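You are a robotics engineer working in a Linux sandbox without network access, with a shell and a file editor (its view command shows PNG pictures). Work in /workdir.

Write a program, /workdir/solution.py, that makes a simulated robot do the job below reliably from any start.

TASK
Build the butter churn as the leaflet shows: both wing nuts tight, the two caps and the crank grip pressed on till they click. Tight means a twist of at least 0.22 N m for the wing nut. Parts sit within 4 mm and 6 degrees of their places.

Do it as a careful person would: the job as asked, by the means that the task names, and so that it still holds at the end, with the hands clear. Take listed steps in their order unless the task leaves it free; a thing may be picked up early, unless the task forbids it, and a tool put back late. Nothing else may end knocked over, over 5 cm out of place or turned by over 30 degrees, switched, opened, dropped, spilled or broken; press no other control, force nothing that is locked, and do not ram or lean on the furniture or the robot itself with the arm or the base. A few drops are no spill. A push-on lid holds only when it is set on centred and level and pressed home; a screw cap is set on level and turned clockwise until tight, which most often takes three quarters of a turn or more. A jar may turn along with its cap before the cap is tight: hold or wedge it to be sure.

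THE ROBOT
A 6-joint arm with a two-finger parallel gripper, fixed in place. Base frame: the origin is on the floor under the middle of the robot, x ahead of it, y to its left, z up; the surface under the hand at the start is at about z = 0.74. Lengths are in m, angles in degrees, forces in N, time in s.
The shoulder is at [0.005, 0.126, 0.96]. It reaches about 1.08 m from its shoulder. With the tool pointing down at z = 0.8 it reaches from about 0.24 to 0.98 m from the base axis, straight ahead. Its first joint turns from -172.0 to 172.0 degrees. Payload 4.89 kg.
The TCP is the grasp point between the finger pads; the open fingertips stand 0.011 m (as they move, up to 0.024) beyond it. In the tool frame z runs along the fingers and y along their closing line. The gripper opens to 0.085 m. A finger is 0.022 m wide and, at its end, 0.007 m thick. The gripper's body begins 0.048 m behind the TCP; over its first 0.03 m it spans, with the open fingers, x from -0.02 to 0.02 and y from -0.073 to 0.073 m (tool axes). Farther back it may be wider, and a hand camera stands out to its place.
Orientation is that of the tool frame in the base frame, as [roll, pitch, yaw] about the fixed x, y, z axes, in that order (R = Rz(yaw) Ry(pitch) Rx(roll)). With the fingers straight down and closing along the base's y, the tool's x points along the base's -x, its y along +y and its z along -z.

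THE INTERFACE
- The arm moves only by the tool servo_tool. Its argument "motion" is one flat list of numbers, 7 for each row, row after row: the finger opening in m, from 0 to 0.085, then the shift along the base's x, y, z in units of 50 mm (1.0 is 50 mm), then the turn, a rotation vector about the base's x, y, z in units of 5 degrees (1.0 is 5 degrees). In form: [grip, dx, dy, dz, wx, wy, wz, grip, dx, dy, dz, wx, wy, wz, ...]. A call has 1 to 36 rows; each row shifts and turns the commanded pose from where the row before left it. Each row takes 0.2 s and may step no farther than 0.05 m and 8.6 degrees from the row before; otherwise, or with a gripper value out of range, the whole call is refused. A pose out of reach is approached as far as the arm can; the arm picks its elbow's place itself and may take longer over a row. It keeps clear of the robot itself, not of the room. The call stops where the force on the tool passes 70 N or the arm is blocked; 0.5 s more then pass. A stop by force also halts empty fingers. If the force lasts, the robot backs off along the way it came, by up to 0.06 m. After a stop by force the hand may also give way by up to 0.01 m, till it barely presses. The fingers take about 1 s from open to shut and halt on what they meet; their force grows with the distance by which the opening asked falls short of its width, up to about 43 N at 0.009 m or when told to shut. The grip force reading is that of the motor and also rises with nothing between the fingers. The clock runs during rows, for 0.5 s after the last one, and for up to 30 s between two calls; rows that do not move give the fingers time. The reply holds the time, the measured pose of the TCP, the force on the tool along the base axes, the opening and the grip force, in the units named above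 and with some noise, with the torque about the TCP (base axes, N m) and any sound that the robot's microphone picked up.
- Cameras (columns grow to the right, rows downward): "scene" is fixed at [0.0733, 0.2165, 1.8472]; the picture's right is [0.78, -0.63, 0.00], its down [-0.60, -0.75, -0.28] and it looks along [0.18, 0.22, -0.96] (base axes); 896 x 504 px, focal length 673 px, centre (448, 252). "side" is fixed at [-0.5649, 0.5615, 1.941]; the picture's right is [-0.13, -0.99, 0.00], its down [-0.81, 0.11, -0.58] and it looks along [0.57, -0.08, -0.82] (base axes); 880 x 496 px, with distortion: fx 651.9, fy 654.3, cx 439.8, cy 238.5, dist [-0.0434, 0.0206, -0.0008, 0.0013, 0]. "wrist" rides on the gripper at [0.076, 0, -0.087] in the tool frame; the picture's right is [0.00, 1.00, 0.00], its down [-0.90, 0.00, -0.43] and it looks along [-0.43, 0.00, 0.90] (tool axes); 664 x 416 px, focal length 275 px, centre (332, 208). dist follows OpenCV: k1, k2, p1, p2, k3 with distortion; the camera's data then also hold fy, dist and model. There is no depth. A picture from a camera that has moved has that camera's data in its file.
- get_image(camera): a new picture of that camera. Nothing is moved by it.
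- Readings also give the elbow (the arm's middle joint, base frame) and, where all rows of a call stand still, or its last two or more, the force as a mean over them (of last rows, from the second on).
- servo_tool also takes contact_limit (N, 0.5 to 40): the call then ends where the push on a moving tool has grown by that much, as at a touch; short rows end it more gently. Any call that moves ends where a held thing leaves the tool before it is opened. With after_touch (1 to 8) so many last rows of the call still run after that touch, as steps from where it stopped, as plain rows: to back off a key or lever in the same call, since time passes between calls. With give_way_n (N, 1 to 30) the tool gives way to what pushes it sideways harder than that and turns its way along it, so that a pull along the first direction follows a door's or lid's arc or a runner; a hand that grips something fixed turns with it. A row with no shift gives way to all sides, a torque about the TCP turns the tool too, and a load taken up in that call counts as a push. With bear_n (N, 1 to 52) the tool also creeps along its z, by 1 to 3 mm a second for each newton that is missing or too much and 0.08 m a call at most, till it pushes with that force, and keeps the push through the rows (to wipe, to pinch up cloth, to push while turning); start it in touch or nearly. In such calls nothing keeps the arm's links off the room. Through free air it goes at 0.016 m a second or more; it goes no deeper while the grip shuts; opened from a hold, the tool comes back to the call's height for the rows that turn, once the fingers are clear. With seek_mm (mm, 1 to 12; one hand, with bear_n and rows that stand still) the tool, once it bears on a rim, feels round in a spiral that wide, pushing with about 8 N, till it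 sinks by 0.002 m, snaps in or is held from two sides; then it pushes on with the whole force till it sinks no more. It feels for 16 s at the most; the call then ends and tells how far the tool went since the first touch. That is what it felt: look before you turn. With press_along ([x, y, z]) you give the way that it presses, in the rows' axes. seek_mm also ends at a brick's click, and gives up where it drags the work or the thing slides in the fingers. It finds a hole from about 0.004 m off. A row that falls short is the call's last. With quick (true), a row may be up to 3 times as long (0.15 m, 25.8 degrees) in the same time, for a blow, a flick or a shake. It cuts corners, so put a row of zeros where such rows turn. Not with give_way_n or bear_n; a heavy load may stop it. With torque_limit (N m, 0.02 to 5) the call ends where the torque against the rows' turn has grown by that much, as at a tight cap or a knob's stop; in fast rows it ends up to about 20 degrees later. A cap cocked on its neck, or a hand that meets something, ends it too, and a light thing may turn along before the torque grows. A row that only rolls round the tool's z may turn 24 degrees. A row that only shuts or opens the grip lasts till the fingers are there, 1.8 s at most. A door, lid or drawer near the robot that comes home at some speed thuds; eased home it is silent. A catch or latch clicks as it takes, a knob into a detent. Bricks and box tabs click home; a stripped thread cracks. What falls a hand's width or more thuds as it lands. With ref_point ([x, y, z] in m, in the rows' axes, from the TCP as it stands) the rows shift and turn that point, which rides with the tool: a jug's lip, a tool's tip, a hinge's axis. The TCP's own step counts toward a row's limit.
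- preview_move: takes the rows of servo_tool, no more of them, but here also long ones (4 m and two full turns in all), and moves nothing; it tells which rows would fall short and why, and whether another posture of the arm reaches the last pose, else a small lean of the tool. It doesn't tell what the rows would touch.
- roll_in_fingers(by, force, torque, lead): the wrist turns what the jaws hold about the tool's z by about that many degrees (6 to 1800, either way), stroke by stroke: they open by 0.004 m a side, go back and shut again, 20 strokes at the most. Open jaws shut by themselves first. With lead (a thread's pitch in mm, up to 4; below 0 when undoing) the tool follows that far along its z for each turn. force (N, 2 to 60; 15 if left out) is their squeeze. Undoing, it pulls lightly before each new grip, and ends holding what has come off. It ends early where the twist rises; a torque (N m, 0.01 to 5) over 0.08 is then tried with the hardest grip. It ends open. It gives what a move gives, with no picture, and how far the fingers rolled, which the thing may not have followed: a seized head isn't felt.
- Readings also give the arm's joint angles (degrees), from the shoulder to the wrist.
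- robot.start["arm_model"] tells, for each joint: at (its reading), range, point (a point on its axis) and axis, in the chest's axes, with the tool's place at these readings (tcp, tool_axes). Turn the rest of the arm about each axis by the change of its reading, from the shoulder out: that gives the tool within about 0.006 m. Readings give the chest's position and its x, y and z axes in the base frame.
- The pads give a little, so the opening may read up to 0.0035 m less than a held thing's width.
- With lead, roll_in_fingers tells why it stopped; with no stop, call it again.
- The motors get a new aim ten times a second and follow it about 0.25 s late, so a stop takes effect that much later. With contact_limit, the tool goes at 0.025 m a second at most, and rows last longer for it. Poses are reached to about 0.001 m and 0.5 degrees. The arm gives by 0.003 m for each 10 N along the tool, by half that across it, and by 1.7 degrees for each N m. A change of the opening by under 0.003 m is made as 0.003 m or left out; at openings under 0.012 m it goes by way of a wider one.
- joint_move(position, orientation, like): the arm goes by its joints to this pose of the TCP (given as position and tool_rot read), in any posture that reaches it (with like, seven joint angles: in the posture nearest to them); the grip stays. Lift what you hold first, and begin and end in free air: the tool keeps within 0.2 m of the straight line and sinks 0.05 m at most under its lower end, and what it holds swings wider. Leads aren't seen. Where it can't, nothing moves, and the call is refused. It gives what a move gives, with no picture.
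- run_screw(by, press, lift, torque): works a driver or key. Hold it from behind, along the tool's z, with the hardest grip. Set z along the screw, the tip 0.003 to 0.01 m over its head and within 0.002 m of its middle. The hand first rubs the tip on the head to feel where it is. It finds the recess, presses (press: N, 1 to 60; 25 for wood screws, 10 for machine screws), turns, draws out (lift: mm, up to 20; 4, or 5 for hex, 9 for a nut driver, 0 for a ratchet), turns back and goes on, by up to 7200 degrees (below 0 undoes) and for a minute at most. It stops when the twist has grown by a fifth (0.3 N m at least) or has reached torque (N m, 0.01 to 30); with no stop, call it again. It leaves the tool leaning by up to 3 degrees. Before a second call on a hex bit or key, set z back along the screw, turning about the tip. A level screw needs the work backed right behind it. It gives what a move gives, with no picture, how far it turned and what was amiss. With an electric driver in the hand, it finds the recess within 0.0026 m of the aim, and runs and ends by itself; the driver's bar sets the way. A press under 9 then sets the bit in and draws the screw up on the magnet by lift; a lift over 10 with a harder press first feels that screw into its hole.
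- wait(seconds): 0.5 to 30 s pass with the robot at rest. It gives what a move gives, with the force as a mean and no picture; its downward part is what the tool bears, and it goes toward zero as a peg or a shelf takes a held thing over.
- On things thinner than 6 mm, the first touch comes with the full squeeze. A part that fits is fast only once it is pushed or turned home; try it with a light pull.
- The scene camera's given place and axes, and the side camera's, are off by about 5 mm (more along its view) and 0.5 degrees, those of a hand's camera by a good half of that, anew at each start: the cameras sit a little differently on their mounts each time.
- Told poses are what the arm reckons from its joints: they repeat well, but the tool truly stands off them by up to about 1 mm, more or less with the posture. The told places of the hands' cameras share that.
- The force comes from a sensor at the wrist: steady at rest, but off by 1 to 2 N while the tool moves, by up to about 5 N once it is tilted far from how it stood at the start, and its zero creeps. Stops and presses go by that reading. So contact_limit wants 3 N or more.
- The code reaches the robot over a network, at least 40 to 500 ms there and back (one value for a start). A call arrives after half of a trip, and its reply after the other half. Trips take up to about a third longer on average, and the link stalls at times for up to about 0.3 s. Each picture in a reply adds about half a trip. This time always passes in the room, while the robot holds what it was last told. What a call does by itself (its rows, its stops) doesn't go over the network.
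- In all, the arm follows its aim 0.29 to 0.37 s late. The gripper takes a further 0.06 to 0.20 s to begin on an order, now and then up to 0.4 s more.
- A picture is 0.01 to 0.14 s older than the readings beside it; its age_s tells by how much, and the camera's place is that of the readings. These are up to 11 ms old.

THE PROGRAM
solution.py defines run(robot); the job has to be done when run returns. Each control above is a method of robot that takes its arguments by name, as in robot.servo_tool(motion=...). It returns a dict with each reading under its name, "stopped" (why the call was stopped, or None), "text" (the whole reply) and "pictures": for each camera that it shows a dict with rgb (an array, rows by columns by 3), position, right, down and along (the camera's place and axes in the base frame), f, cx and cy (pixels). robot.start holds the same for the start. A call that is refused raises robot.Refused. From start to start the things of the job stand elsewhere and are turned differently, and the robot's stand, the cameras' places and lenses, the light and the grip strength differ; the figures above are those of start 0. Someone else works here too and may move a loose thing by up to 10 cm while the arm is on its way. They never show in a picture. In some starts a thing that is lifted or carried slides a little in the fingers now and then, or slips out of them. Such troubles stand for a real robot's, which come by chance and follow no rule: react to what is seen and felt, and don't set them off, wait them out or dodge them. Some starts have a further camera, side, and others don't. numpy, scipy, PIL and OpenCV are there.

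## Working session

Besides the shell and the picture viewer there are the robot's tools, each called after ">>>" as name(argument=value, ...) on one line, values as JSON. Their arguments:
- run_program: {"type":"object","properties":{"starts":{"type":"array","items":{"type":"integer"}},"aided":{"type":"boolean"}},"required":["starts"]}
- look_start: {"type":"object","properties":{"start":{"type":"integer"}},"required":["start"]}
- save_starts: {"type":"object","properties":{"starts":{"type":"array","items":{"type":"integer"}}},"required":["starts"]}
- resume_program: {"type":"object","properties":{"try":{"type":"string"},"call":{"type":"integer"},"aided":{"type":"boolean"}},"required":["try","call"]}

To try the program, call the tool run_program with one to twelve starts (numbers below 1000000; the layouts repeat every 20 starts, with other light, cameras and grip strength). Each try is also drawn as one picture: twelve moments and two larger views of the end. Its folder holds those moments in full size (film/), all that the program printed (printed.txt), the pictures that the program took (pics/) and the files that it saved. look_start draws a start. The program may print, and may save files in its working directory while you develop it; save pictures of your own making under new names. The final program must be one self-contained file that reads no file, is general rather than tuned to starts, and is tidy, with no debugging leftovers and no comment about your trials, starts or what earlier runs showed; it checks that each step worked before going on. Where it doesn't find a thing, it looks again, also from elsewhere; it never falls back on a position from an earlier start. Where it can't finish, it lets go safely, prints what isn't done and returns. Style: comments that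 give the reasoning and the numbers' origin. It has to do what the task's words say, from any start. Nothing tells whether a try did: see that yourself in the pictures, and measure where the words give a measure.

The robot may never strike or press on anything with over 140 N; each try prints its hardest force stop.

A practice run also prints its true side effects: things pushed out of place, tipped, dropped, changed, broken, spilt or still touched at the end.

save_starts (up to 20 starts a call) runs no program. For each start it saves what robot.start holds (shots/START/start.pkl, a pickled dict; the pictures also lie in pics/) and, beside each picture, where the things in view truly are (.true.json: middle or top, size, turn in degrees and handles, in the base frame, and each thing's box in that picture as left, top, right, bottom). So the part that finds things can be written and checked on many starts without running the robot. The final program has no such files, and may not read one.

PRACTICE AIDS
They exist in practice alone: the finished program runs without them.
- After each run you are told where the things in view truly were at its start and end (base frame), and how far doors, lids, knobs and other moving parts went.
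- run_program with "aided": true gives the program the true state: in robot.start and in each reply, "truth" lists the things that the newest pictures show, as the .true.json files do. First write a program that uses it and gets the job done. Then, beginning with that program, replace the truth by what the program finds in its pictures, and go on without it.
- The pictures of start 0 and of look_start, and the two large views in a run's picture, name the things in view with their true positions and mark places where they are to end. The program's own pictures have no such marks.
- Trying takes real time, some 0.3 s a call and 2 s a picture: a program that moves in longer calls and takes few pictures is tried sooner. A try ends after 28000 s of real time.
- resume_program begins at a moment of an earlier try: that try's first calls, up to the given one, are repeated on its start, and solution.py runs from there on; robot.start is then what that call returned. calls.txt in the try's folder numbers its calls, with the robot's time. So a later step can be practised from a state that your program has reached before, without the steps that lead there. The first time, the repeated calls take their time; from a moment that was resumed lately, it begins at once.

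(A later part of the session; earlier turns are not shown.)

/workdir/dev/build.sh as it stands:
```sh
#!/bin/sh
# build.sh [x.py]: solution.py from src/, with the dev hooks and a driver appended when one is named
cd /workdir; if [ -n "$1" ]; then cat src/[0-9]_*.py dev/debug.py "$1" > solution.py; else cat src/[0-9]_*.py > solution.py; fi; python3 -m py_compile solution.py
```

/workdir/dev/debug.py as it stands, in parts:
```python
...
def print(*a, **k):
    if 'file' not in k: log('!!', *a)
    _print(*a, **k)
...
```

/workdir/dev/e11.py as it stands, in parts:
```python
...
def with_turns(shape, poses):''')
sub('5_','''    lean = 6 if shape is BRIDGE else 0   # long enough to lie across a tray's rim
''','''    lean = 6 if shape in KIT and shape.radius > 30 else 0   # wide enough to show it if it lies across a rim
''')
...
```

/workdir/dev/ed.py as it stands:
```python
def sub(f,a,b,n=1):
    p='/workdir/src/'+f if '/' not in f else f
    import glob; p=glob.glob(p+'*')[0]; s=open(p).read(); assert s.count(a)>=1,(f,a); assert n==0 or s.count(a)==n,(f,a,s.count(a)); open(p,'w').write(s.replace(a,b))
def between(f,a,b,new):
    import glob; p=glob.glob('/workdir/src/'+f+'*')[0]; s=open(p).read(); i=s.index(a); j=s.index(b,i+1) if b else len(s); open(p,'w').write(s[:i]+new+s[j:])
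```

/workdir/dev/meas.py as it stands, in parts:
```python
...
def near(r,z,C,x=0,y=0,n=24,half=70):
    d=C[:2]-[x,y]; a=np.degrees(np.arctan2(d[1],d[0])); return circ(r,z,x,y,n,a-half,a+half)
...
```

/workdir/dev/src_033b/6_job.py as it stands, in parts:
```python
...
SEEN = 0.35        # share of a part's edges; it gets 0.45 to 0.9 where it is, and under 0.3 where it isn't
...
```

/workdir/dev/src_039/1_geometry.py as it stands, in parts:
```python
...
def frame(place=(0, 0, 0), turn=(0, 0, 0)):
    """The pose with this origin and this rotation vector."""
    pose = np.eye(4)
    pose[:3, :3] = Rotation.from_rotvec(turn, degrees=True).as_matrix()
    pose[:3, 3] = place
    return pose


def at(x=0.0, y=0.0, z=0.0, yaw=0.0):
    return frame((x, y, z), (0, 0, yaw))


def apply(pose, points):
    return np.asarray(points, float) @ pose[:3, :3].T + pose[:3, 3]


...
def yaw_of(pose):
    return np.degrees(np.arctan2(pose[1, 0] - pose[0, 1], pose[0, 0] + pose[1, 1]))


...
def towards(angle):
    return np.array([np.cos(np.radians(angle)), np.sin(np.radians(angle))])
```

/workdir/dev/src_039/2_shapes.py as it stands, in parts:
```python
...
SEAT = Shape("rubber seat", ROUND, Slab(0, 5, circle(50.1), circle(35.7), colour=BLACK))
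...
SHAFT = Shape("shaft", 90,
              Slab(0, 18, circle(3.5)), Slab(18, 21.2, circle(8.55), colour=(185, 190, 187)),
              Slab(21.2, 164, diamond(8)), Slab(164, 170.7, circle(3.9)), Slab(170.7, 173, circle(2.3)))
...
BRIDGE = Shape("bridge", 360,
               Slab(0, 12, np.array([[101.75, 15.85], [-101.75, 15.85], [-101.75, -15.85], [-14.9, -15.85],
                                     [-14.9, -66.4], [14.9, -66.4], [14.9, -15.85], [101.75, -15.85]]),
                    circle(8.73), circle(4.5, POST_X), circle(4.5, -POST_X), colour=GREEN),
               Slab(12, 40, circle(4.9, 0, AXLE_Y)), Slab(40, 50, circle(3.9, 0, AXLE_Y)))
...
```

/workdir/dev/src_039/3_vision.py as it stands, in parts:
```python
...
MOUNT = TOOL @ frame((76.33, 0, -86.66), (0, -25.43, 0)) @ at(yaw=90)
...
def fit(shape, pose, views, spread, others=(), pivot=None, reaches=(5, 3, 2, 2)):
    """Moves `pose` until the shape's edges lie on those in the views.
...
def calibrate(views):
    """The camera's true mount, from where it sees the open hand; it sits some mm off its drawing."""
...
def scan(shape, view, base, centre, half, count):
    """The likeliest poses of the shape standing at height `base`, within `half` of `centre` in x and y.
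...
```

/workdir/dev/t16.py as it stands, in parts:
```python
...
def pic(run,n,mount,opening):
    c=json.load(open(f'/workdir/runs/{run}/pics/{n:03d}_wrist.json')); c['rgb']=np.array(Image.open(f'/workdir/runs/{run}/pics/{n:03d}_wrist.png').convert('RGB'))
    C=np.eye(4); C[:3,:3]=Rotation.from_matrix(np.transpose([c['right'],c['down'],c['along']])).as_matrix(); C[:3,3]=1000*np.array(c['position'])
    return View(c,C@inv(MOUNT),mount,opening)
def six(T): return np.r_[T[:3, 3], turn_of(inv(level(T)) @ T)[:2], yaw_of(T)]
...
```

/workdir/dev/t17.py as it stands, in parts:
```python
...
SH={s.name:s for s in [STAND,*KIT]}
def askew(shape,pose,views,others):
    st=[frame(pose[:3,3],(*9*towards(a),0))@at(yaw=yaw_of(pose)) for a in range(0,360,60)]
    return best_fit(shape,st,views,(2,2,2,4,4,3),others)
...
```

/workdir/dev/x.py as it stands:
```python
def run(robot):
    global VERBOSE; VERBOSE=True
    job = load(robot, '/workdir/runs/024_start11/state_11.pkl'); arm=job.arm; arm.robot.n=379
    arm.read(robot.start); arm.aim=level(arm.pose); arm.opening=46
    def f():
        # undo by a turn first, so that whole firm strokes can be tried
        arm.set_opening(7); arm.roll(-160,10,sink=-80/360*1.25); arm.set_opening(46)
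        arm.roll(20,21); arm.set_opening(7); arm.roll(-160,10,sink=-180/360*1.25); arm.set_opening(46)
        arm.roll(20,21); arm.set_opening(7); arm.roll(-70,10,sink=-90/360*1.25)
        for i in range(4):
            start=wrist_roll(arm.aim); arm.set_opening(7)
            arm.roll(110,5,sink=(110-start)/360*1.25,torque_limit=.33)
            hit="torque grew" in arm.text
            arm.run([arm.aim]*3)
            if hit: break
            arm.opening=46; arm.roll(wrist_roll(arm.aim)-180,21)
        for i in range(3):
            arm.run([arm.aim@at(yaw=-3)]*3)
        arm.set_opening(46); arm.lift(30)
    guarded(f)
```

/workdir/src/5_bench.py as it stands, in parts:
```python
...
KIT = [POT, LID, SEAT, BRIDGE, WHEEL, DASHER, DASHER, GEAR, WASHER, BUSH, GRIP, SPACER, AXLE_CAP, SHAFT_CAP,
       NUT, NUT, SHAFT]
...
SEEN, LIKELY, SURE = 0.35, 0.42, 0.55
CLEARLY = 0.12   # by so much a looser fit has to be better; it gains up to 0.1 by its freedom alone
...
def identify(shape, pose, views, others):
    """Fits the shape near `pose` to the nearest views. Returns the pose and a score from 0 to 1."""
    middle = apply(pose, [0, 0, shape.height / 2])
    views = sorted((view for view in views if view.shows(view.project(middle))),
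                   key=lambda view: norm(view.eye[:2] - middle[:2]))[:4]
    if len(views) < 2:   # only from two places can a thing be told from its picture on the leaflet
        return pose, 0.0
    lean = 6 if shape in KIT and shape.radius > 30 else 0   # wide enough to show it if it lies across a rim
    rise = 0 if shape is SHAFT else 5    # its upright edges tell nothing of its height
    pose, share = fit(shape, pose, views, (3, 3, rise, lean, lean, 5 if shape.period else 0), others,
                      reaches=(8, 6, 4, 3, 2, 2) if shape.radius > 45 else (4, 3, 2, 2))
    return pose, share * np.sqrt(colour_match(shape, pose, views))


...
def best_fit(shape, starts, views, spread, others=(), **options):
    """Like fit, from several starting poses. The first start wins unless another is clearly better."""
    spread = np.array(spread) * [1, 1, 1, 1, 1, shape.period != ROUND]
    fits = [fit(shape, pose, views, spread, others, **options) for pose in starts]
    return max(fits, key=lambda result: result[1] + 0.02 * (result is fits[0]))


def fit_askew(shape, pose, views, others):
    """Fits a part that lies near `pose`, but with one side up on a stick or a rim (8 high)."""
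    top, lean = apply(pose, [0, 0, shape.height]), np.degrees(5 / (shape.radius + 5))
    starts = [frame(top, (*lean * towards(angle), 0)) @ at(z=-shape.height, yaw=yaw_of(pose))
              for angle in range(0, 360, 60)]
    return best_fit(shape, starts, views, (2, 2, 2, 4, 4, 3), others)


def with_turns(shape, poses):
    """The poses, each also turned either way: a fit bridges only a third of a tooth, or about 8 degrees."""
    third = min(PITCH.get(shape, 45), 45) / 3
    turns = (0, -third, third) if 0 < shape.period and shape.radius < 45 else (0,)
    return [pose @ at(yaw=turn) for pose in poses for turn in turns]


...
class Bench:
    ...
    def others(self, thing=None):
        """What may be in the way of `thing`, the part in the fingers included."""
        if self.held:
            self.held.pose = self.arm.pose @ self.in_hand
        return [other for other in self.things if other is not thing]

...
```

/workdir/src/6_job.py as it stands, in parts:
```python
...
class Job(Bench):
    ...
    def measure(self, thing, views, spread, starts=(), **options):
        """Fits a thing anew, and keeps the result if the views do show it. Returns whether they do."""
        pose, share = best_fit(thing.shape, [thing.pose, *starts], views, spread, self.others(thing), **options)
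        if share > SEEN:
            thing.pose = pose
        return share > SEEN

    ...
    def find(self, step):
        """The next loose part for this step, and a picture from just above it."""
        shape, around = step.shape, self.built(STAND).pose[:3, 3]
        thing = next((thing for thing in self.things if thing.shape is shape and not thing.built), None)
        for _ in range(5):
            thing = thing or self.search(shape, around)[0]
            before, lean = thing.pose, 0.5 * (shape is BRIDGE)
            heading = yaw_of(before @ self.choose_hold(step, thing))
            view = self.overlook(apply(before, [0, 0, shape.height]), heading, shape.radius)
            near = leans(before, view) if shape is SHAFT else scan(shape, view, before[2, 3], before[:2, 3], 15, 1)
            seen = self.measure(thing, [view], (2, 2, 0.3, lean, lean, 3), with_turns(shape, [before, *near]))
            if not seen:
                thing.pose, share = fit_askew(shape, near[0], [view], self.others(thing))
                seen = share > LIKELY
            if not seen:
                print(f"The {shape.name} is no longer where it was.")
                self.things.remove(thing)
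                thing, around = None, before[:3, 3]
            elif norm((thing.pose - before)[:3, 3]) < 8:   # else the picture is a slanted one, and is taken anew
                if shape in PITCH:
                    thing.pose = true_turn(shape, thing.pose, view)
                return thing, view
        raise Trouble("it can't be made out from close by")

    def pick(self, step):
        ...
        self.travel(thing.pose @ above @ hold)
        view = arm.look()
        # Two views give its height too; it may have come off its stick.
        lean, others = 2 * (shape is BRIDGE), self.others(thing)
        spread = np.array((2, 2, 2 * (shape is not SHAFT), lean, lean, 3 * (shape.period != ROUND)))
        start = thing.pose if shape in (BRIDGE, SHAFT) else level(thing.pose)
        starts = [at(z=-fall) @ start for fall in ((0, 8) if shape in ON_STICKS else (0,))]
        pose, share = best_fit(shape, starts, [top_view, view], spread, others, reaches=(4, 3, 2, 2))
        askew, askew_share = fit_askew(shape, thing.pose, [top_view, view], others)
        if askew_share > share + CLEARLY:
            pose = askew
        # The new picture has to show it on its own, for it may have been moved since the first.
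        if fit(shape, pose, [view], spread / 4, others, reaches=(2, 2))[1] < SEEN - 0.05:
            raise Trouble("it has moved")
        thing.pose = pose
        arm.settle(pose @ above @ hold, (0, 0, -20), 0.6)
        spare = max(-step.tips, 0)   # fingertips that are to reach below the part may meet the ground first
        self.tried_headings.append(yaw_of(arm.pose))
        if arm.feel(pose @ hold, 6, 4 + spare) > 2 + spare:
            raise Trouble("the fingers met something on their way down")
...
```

>>> run_program(starts=[411,404,400,416], aided=true)

```text
start 411: the program crashed; ended at 924 s after 469 calls; force stops 0; side effects: none; picture: runs/045_start411/film.png
truly, at the start (base frame, m): churn stand middle [0.457, 0.49, 0.83], turned -41.0 degrees; rubber seat middle [0.375, 0.728, 0.754], turned -40.0 degrees; churn pot middle [0.256, 0.823, 0.796], turned -40.0 degrees; square shaft middle [0.269, 0.549, 0.83], turned -40.0 degrees; wooden dasher middle [0.215, 0.609, 0.754], turned -40.0 degrees; wooden dasher middle [0.301, 0.649, 0.754], turned -40.0 degrees; wooden spacer middle [0.486, 0.245, 0.754], turned -47.0 degrees; splash lid middle [0.15, 0.703, 0.754], turned -40.0 degrees; churn bridge middle [0.807, 0.338, 0.774], turned 177.0 degrees; flanged bush middle [0.534, 0.29, 0.75], turned -47.0 degrees; small gear middle [0.534, 0.194, 0.756], turned -47.0 degrees; thrust washer middle [0.582, 0.239, 0.754], turned -47.0 degrees; crank wheel middle [0.638, 0.106, 0.761], turned -47.0 degrees; wing nut middle [0.592, 0.338, 0.753], turned 23.0 degrees; wing nut middle [0.642, 0.299, 0.753], turned 23.0 degrees; shaft cap middle [0.632, 0.208, 0.751], turned -47.0 degrees
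truly, at the end (base frame, m): churn stand middle [0.457, 0.49, 0.83], turned -41.0 degrees; rubber seat middle [0.377, 0.728, 0.754], turned -41.0 degrees; churn pot middle [0.256, 0.823, 0.796], turned -40.0 degrees; square shaft middle [0.269, 0.549, 0.83], turned -40.0 degrees; wooden dasher middle [0.215, 0.609, 0.754], turned -40.0 degrees; wooden dasher middle [0.301, 0.65, 0.754], turned -41.0 degrees; wooden spacer middle [0.469, 0.257, 0.755], turned 50.0 degrees; splash lid middle [0.15, 0.702, 0.754], turned -35.0 degrees; churn bridge middle [0.806, 0.334, 0.774], turned 174.0 degrees; flanged bush middle [0.543, 0.32, 0.75], turned 20.0 degrees; small gear middle [0.534, 0.195, 0.756], turned -47.0 degrees; thrust washer middle [0.582, 0.239, 0.754], turned -38.0 degrees; crank wheel middle [0.638, 0.107, 0.761], turned -47.0 degrees; wing nut middle [0.592, 0.338, 0.753], turned 23.0 degrees; wing nut middle [0.642, 0.3, 0.753], turned 20.0 degrees; shaft cap middle [0.632, 0.208, 0.751], turned -51.0 degrees
rubber seat first pick: a move was cut short (stopped in row 6: the held thing left the tool; the commanded pose is now the measured one)
dasher h101 off 0 tilt 0 foot 744: OK tilt 0
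The spacer is no longer where it was.
spacer h173 off 21 tilt 90 foot 740: FAIL  the spacer is nowhere to be 
splash lid h67 off 1 tilt 0 foot 744: OK tilt 0
bridge h145 off 24 tilt 9 foot 734: OK tilt 9
thrust washer h80 off 0 tilt 0 foot 752: OK tilt 0
flanged bush h190 off 31 tilt 180 foot 744: FAIL  it has moved it has moved it has moved
wing nut h90 off 1 tilt 0 foot 744: OK tilt 0
small gear h142 off 1 tilt 0 foot 744: OK tilt 0
crank wheel h111 off 0 tilt 0 foot 744: OK tilt 0
black cap h92 unseen: OK tilt 0
yellow cap h54 off 0 tilt 0 foot 744: OK tilt 0
crank grip h152 unseen: OK tilt 0
Traceback (most recent call last):
  File "solution.py", line 1563, in run
    guarded(f)
    ~~~~~~~^^^
  File "solution.py", line 1524, in guarded
    save(JOBS[-1], 'end'); finish(JOBS[-1])
    ~~~~^^^^^^^^^^^^^^^^^
  File "solution.py", line 1500, in save
    pickle.dump(dict(n=a.robot.n, things=[(t.shape.name, t.pose, t.built) for t in job.things], held=job.things.index(job.held) if job.held else None,
    ~~~~~~~~~~~^^^^^^^^^^^^^^^^^^^^^^^^^^^^^^^^^^^^^^^^^^^^^^^^^^^^^^^^^^^^^^^^^^^^^^^^^^^^^^^^^^^^^^^^^^^^^^^^^^^^^^^^^^^^^^^^^^^^^^^^^^^^^^^^^^^^^^^
AttributeError: Can't get local object 'run.<locals>.<lambda>'

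start 404: the program crashed; ended at 1096 s after 489 calls; force stops 0; side effects: none; picture: runs/045_start404/film.png
truly, at the start (base frame, m): churn stand middle [0.457, 0.466, 0.83], turned -49.0 degrees; rubber seat middle [0.373, 0.73, 0.754], turned -37.0 degrees; churn pot middle [0.249, 0.818, 0.796], turned -37.0 degrees; square shaft middle [0.277, 0.546, 0.83], turned -37.0 degrees; wooden dasher middle [0.219, 0.602, 0.754], turned -37.0 degrees; wooden dasher middle [0.304, 0.647, 0.754], turned -37.0 degrees; wooden spacer middle [0.548, 0.235, 0.754], turned -45.0 degrees; splash lid middle [0.15, 0.693, 0.754], turned -37.0 degrees; churn bridge middle [0.779, 0.303, 0.777], turned -45.0 degrees; flanged bush middle [0.594, 0.281, 0.75], turned -45.0 degrees; small gear middle [0.598, 0.186, 0.756], turned -45.0 degrees; thrust washer middle [0.644, 0.232, 0.754], turned -45.0 degrees; crank wheel middle [0.703, 0.101, 0.761], turned -45.0 degrees; wing nut middle [0.651, 0.331, 0.753], turned 25.0 degrees; wing nut middle [0.702, 0.294, 0.753], turned 25.0 degrees; shaft cap middle [0.695, 0.202, 0.751], turned -45.0 degrees
truly, at the end (base frame, m): churn stand middle [0.457, 0.466, 0.83], turned -49.0 degrees; rubber seat middle [0.381, 0.726, 0.754], turned -37.0 degrees; churn pot middle [0.249, 0.818, 0.796], turned -37.0 degrees; square shaft middle [0.277, 0.546, 0.83], turned -37.0 degrees; wooden dasher middle [0.219, 0.602, 0.754], turned -37.0 degrees; wooden dasher middle [0.304, 0.647, 0.754], turned -38.0 degrees; wooden spacer middle [0.546, 0.237, 0.754], turned -9.0 degrees; splash lid middle [0.15, 0.691, 0.754], turned -38.0 degrees; churn bridge middle [0.779, 0.307, 0.777], turned -47.0 degrees; flanged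 bush middle [0.582, 0.255, 0.75], turned -11.0 degrees; small gear middle [0.597, 0.186, 0.756], turned -48.0 degrees; thrust washer middle [0.643, 0.231, 0.754], turned -37.0 degrees; crank wheel middle [0.704, 0.1, 0.761], turned -46.0 degrees; wing nut middle [0.649, 0.33, 0.753], turned 8.0 degrees; wing nut middle [0.702, 0.294, 0.753], turned 25.0 degrees; shaft cap middle [0.701, 0.232, 0.751], turned 35.0 degrees
rubber seat h93 off 9 tilt 0 foot 752: OK tilt 0
dasher h82 off 2 tilt 0 foot 744: OK tilt 0
spacer h196 off 1 tilt 0 foot 744: OK tilt 0
splash lid h196 off 2 tilt 0 foot 744: OK tilt 0
bridge h83 off 24 tilt 0 foot 752: OK tilt 0
thrust washer h65 off 1 tilt 0 foot 752: OK tilt 0
flanged bush h214 off 30 tilt 180 foot 744: OK tilt 0 it has moved the fingers have missed it
wing nut h103 off 2 tilt 0 foot 744: OK tilt 0
small gear h192 off 1 tilt 0 foot 744: OK tilt 0
crank wheel h182 off 1 tilt 0 foot 744: OK tilt 0
black cap h55 unseen: OK tilt 0
The yellow cap is no longer where it was.
yellow cap h93 off 31 tilt 180 foot 744: OK tilt 0
crank grip h111 unseen: OK tilt 0
Traceback (most recent call last):
  File "solution.py", line 1563, in run
    guarded(f)
    ~~~~~~~^^^
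  File "solution.py", line 1524, in guarded
    save(JOBS[-1], 'end'); finish(JOBS[-1])
    ~~~~^^^^^^^^^^^^^^^^^
  File "solution.py", line 1500, in save
    pickle.dump(dict(n=a.robot.n, things=[(t.shape.name, t.pose, t.built) for t in job.things], held=job.things.index(job.held) if job.held else None,
    ~~~~~~~~~~~^^^^^^^^^^^^^^^^^^^^^^^^^^^^^^^^^^^^^^^^^^^^^^^^^^^^^^^^^^^^^^^^^^^^^^^^^^^^^^^^^^^^^^^^^^^^^^^^^^^^^^^^^^^^^^^^^^^^^^^^^^^^^^^^^^^^^^^
AttributeError: Can't get local object 'run.<locals>.<lambda>'

start 400: the program crashed; ended at 456 s after 182 calls; force stops 0; side effects: none; picture: runs/045_start400/film.png
truly, at the start (base frame, m): churn stand middle [0.273, 0.418, 0.83], turned -34.0 degrees; rubber seat middle [0.174, 0.703, 0.754], turned -31.0 degrees; churn pot middle [0.042, 0.778, 0.796], turned -31.0 degrees; square shaft middle [0.098, 0.51, 0.83], turned -31.0 degrees; wooden dasher middle [0.035, 0.56, 0.754], turned -31.0 degrees; wooden dasher middle [0.114, 0.613, 0.754], turned -31.0 degrees; wooden spacer middle [0.359, 0.209, 0.754], turned -43.0 degrees; splash lid middle [-0.044, 0.642, 0.754], turned -31.0 degrees; churn bridge middle [0.587, 0.285, 0.777], turned -43.0 degrees; flanged bush middle [0.403, 0.256, 0.75], turned -43.0 degrees; small gear middle [0.41, 0.161, 0.756], turned -43.0 degrees; thrust washer middle [0.454, 0.209, 0.754], turned -43.0 degrees; crank wheel middle [0.519, 0.08, 0.761], turned -43.0 degrees; wing nut middle [0.458, 0.308, 0.753], turned 27.0 degrees; wing nut middle [0.51, 0.273, 0.753], turned 27.0 degrees; shaft cap middle [0.506, 0.181, 0.751], turned -43.0 degrees
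truly, at the end (base frame, m): churn stand middle [0.273, 0.418, 0.83], turned -34.0 degrees; rubber seat middle [0.186, 0.706, 0.754], turned -38.0 degrees; churn pot middle [0.042, 0.778, 0.796], turned -31.0 degrees; square shaft middle [0.098, 0.51, 0.83], turned -31.0 degrees; wooden dasher middle [0.035, 0.56, 0.754], turned -31.0 degrees; wooden dasher middle [0.115, 0.614, 0.754], turned -31.0 degrees; wooden spacer middle [0.358, 0.21, 0.754], turned -50.0 degrees; splash lid middle [-0.045, 0.644, 0.754], turned -24.0 degrees; churn bridge middle [0.584, 0.292, 0.777], turned -41.0 degrees; flanged bush middle [0.403, 0.256, 0.75], turned -43.0 degrees; small gear middle [0.41, 0.161, 0.756], turned -43.0 degrees; thrust washer middle [0.454, 0.209, 0.754], turned -43.0 degrees; crank wheel middle [0.519, 0.08, 0.761], turned -43.0 degrees; wing nut middle [0.458, 0.308, 0.753], turned 27.0 degrees; wing nut middle [0.51, 0.273, 0.753], turned 27.0 degrees; shaft cap middle [0.506, 0.181, 0.751], turned -43.0 degrees
rubber seat h99 off 10 tilt 9 foot 743: OK tilt 8
dasher h46 off 1 tilt 0 foot 744: OK tilt 0
spacer h132 off 0 tilt 0 foot 744: OK tilt 0
splash lid h137 off 2 tilt 0 foot 744: OK tilt 0
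)
    ~~~~~~~~~^^^^^^^^^^^^^^^^^^^^^^^^^^^^^^^^^^^^^^^^^^^^^^^^^^
  File "solution.py", line 602, in move
    raise Trouble(f"a move was cut short ({self.stopped})")
<run_path>.Trouble: a move was cut short (stopped in row 5: the held thing left the tool; the commanded pose is now the measured one)

Traceback (most recent call last):
  File "solution.py", line 1563, in run
    guarded(f)
    ~~~~~~~^^^
  File "solution.py", line 1524, in guarded
    save(JOBS[-1], 'end'); finish(JOBS[-1])
    ~~~~^^^^^^^^^^^^^^^^^
  File "solution.py", line 1500, in save
    pickle.dump(dict(n=a.robot.n, things=[(t.shape.name, t.pose, t.built) for t in job.things], held=job.things.index(job.held) if job.held else None,
    ~~~~~~~~~~~^^^^^^^^^^^^^^^^^^^^^^^^^^^^^^^^^^^^^^^^^^^^^^^^^^^^^^^^^^^^^^^^^^^^^^^^^^^^^^^^^^^^^^^^^^^^^^^^^^^^^^^^^^^^^^^^^^^^^^^^^^^^^^^^^^^^^^^
AttributeError: Can't get local object 'run.<locals>.<lambda>'

start 416: the program crashed; ended at 987 s after 501 calls; force stops 0; side effects: ch bridge was dropped, not set down; ch pinion was dropped, not set down; ch lid was dropped, not set down; ch wheel was dropped, not set down; picture: runs/045_start416/film.png
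truly, at the start (base frame, m): churn stand middle [0.363, 0.368, 0.83], turned -57.0 degrees; rubber seat middle [0.245, 0.58, 0.754], turned -42.0 degrees; churn pot middle [0.147, 0.692, 0.796], turned -15.0 degrees; square shaft middle [0.133, 0.406, 0.83], turned -42.0 degrees; wooden dasher middle [0.08, 0.467, 0.754], turned -42.0 degrees; wooden dasher middle [0.169, 0.504, 0.754], turned -42.0 degrees; wooden spacer middle [0.426, 0.143, 0.754], turned -47.0 degrees; splash lid middle [0.019, 0.563, 0.754], turned -42.0 degrees; churn bridge middle [0.66, 0.202, 0.777], turned -47.0 degrees; flanged bush middle [0.474, 0.187, 0.75], turned -47.0 degrees; small gear middle [0.473, 0.092, 0.756], turned -47.0 degrees; thrust washer middle [0.521, 0.136, 0.754], turned -47.0 degrees; crank wheel middle [0.576, 0.002, 0.761], turned -47.0 degrees; wing nut middle [0.532, 0.234, 0.753], turned 23.0 degrees; wing nut middle [0.582, 0.195, 0.753], turned 23.0 degrees; shaft cap middle [0.571, 0.104, 0.751], turned -47.0 degrees
truly, at the end (base frame, m): churn stand middle [0.363, 0.368, 0.83], turned -57.0 degrees; rubber seat middle [0.253, 0.578, 0.754], turned -44.0 degrees; churn pot middle [0.147, 0.692, 0.796], turned -15.0 degrees; square shaft middle [0.133, 0.406, 0.83], turned -42.0 degrees; wooden dasher middle [0.081, 0.467, 0.754], turned -41.0 degrees; wooden dasher middle [0.169, 0.504, 0.754], turned -42.0 degrees; wooden spacer middle [0.426, 0.144, 0.754], turned -53.0 degrees; splash lid middle [0.018, 0.564, 0.754], turned -41.0 degrees; churn bridge middle [0.659, 0.204, 0.777], turned -46.0 degrees; flanged bush middle [0.494, 0.21, 0.75], turned -39.0 degrees; small gear middle [0.474, 0.092, 0.756], turned -45.0 degrees; thrust washer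 middle [0.524, 0.135, 0.754], turned -68.0 degrees; crank wheel middle [0.575, 0.004, 0.761], turned -47.0 degrees; wing nut middle [0.532, 0.234, 0.753], turned 22.0 degrees; wing nut middle [0.582, 0.195, 0.753], turned 23.0 degrees; shaft cap middle [0.569, 0.105, 0.751], turned -52.0 degrees
rubber seat h94 off 7 tilt 0 foot 752: OK tilt 0
dasher h151 off 1 tilt 0 foot 744: OK tilt 0
spacer h173 off 2 tilt 0 foot 744: OK tilt 0
splash lid h214 off 2 tilt 0 foot 744: OK tilt 0
bridge h144 off 25 tilt 0 foot 752: OK tilt 0
thrust washer h188 off 2 tilt 0 foot 752: OK tilt 0
flanged bush h152 off 30 tilt 180 foot 744: FAIL  it has moved it has moved it has moved
wing nut h215 off 1 tilt 0 foot 744: OK tilt 0
small gear h159 off 2 tilt 0 foot 744: OK tilt 0
crank wheel h158 off 3 tilt 0 foot 744: OK tilt 0
black cap h161 unseen: OK tilt 0
yellow cap h73 off 3 tilt 0 foot 744: OK tilt 0
The crank grip is no longer where it was.
crank grip h194 unseen: FAIL  the crank grip is nowhere to
Traceback (most recent call last):
  File "solution.py", line 1563, in run
    guarded(f)
    ~~~~~~~^^^
  File "solution.py", line 1524, in guarded
    save(JOBS[-1], 'end'); finish(JOBS[-1])
    ~~~~^^^^^^^^^^^^^^^^^
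  File "solution.py", line 1500, in save
    pickle.dump(dict(n=a.robot.n, things=[(t.shape.name, t.pose, t.built) for t in job.things], held=job.things.index(job.held) if job.held else None,
    ~~~~~~~~~~~^^^^^^^^^^^^^^^^^^^^^^^^^^^^^^^^^^^^^^^^^^^^^^^^^^^^^^^^^^^^^^^^^^^^^^^^^^^^^^^^^^^^^^^^^^^^^^^^^^^^^^^^^^^^^^^^^^^^^^^^^^^^^^^^^^^^^^^
AttributeError: Can't get local object 'run.<locals>.<lambda>'
```

```bash
cd /workdir/dev
cat > e12.py <<'E'
from ed import *
between('5_','def fit_askew(','def with_turns(','''def or_askew(shape, pose, share, views, others):
    """The fit as given, unless the part clearly lies with one side up on a stick or a rim (8 high)."""
    top, lean = apply(pose, [0, 0, shape.height]), np.degrees(8 / (shape.radius + 10))
    starts = [frame(top, (*lean * towards(angle), 0)) @ at(z=-shape.height, yaw=yaw_of(pose))
              for angle in range(0, 360, 60)]
    askew, askew_share = best_fit(shape, starts, views, (2, 2, 2, 4, 4, 3), others)
    return (askew, askew_share) if askew_share > share + CLEARLY and shape is not SHAFT else (pose, share)


''')
sub('5_','''    lean = 6 if shape in KIT and shape.radius > 30 else 0   # wide enough to show it if it lies across a rim
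''','''    lean = 6 if shape is BRIDGE else 0   # long enough to lie across a tray's rim
''')
sub('5_','''    return pose, share * np.sqrt(colour_match''','''    if shape in KIT and shape.radius > 30 and SEEN - CLEARLY < share < SURE:   # wide enough to show a lean from afar
        pose, share = or_askew(shape, pose, share, views, others)
    return pose, share * np.sqrt(colour_match''')
sub('6_','''            seen = self.measure(thing, [view], (2, 2, 0.3, lean, lean, 3), with_turns(shape, [before, *near]))
            if not seen:
                thing.pose, share = fit_askew(shape, near[0], [view], self.others(thing))
                seen = share > LIKELY
            if not seen:
                print''','''            others, starts = self.others(thing), [before, *with_turns(shape, [before, *near])]
            thing.pose, share = best_fit(shape, starts, [view], (2, 2, 0.3, lean, lean, 3), others)
            if share < SEEN:
                thing.pose, share = or_askew(shape, thing.pose, share, [view], others)
            if share < SEEN:
                print''')
sub('6_','''        askew, askew_share = fit_askew(shape, thing.pose, [top_view, view], others)
        if askew_share > share + CLEARLY:
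            pose = askew
''','''        pose, _ = or_askew(shape, pose, share, [top_view, view], others)
''')
sub('6_','''[before, *with_turns(shape, [before, *near])]''','''with_turns(shape, [before, *near])''')
E
python3 e12.py; awk 'length>120{print FILENAME": "FNR}' ../src/*.py; sed -n '/    def find(self/,/spare = /p' ../src/6_job.py
cat > t18.py <<'E'
from t16 import *
run='039_start411'; mount=calibrate([pic(run,n,MOUNT,85) for n in (4,6,9,11,14,16,19,21,24,26)])
for a,b,o in ((29,33,85),(47,51,31),(57,61,31),(67,71,31),(77,81,31)):
    pose=at(375,728,750.9); top,view=pic(run,a,mount,o),pic(run,b,mount,31)
    pose,s=best_fit(SEAT,[pose,*scan(SEAT,top,pose[2,3],pose[:2,3],15,1)],[top],(2,2,.3,0,0,3))
    spread=np.array((2,2,2,0,0,0))
    p,s=best_fit(SEAT,[at(z=-f)@pose for f in (0,8)],[top,view],spread,reaches=(4,3,2,2))
    p,s2=or_askew(SEAT,p,s,[top,view],()); print(a,f'{s:.2f} {s2:.2f}',six(p),'alone %.2f'%fit(SEAT,p,[view],spread/4,reaches=(2,2))[1])
E
python3 t18.py; sed -i 's/def askew(shape,pose,views,others):/def askew(shape,pose,views,others):\n    return or_askew(shape,pose,-1,views,others)/' t17.py; python3 t17.py | grep pick | cut -c1-300
```

```text
    def find(self, step):
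        """The next loose part for this step, and a picture from just above it."""
        shape, around = step.shape, self.built(STAND).pose[:3, 3]
        thing = next((thing for thing in self.things if thing.shape is shape and not thing.built), None)
        for _ in range(5):
            thing = thing or self.search(shape, around)[0]
            before, lean = thing.pose, 0.5 * (shape is BRIDGE)
            heading = yaw_of(before @ self.choose_hold(step, thing))
            view = self.overlook(apply(before, [0, 0, shape.height]), heading, shape.radius)
            near = leans(before, view) if shape is SHAFT else scan(shape, view, before[2, 3], before[:2, 3], 15, 1)
            others, starts = self.others(thing), with_turns(shape, [before, *near])
            thing.pose, share = best_fit(shape, starts, [view], (2, 2, 0.3, lean, lean, 3), others)
            if share < SEEN:
                thing.pose, share = or_askew(shape, thing.pose, share, [view], others)
            if share < SEEN:
                print(f"The {shape.name} is no longer where it was.")
                self.things.remove(thing)
                thing, around = None, before[:3, 3]
            elif norm((thing.pose - before)[:3, 3]) < 8:   # else the picture is a slanted one, and is taken anew
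                if shape in PITCH:
                    thing.pose = true_turn(shape, thing.pose, view)
                return thing, view
        raise Trouble("it can't be made out from close by")

    def pick(self, step):
        arm, shape = self.arm, step.shape
        thing, top_view = self.find(step)
        hold = self.choose_hold(step, thing, top_view)
        above = at(z=shape.height - step.tips + 6)
        arm.opening = step.width + 16
        self.travel(thing.pose @ above @ hold)
        view = arm.look()
        # Two views give its height too; it may have come off its stick.
        lean, others = 2 * (shape is BRIDGE), self.others(thing)
        spread = np.array((2, 2, 2 * (shape is not SHAFT), lean, lean, 3 * (shape.period != ROUND)))
        start = thing.pose if shape in (BRIDGE, SHAFT) else level(thing.pose)
        starts = [at(z=-fall) @ start for fall in ((0, 8) if shape in ON_STICKS else (0,))]
        pose, share = best_fit(shape, starts, [top_view, view], spread, others, reaches=(4, 3, 2, 2))
        pose, _ = or_askew(shape, pose, share, [top_view, view], others)
        # The new picture has to show it on its own, for it may have been moved since the first.
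        if fit(shape, pose, [view], spread / 4, others, reaches=(2, 2))[1] < SEEN - 0.05:
            raise Trouble("it has moved")
        thing.pose = pose
        arm.settle(pose @ above @ hold, (0, 0, -20), 0.6)
        spare = max(-step.tips, 0)   # fingertips that are to reach below the part may meet the ground first
29 0.61 0.61 [374.42 727.23 750.9   -0.    -0.    -0.  ] alone 0.59
47 0.39 0.63 [381.6  727.29 750.45  -7.4    5.4   -0.36] alone 0.62
57 0.34 0.64 [381.36 727.5  750.58  -6.89   6.12   0.6 ] alone 0.61
67 0.34 0.55 [381.41 727.43 748.92  -5.48   4.6    0.47] alone 0.38
77 0.38 0.65 [381.74 727.2  750.46  -7.29   5.41  -0.6 ] alone 0.63
pick pot            14 share min 0.51 gain max -0.18 mean -0.32 tilt max 7.1 mean 5.4 t 0.3
pick splash lid     14 share min 0.66 gain max 0.03 mean 0.00 tilt max 0.8 mean 0.3 t 0.1
pick rubber seat    14 share min 0.62 gain max 0.03 mean 0.00 tilt max 1.2 mean 0.5 t 0.4
pick bridge         14 share min 0.68 gain max 0.00 mean -0.03 tilt max 10.8 mean 2.5 t 0.3
pick crank wheel    12 share min 0.75 gain max -0.36 mean -0.44 tilt max 14.9 mean 8.6 t 0.2
pick dasher         30 share min 0.45 gain max 0.02 mean 0.00 tilt max 1.8 mean 0.5 t 0.2
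pick small gear     12 share min 0.75 gain max -0.35 mean -0.41 tilt max 17.2 mean 14.8 t 0.2
pick thrust washer  14 share min 0.70 gain max 0.02 mean -0.01 tilt max 3.3 mean 1.9 t 0.2
pick flanged bush   15 share min 0.48 gain max 0.03 mean -0.00 tilt max 8.8 mean 3.5 t 0.2
pick crank grip     12 share min 0.75 gain max -0.05 mean -0.08 tilt max 6.7 mean 5.3 t 0.1
pick spacer         15 share min 0.31 gain max 0.04 mean -0.03 tilt max 16.6 mean 5.4 t 0.2
pick black cap      12 share min 0.74 gain max 0.00 mean -0.00 tilt max 2.7 mean 1.4 t 0.1
pick yellow cap     12 share min 0.74 gain max 0.01 mean -0.01 tilt max 4.6 mean 3.0 t 0.1
pick wing nut       32 share min 0.47 gain max 0.08 mean 0.02 tilt max 6.4 mean 2.5 t 0.2
```

```bash
cd /workdir/dev; ./build.sh; rm -rf src_046; cp -r ../src src_046; (timeout 500 python3 dry.py 2 0.05 2>&1 | tail -3); cmp <(cat ../src/[0-9]_*.py) ../solution.py && echo same
```

```text
The crank grip: it is not in the fingers.
Given up: the crank won't stay in the leaflet's position. Not built in: nothing.
404 moves 6 s
same
```

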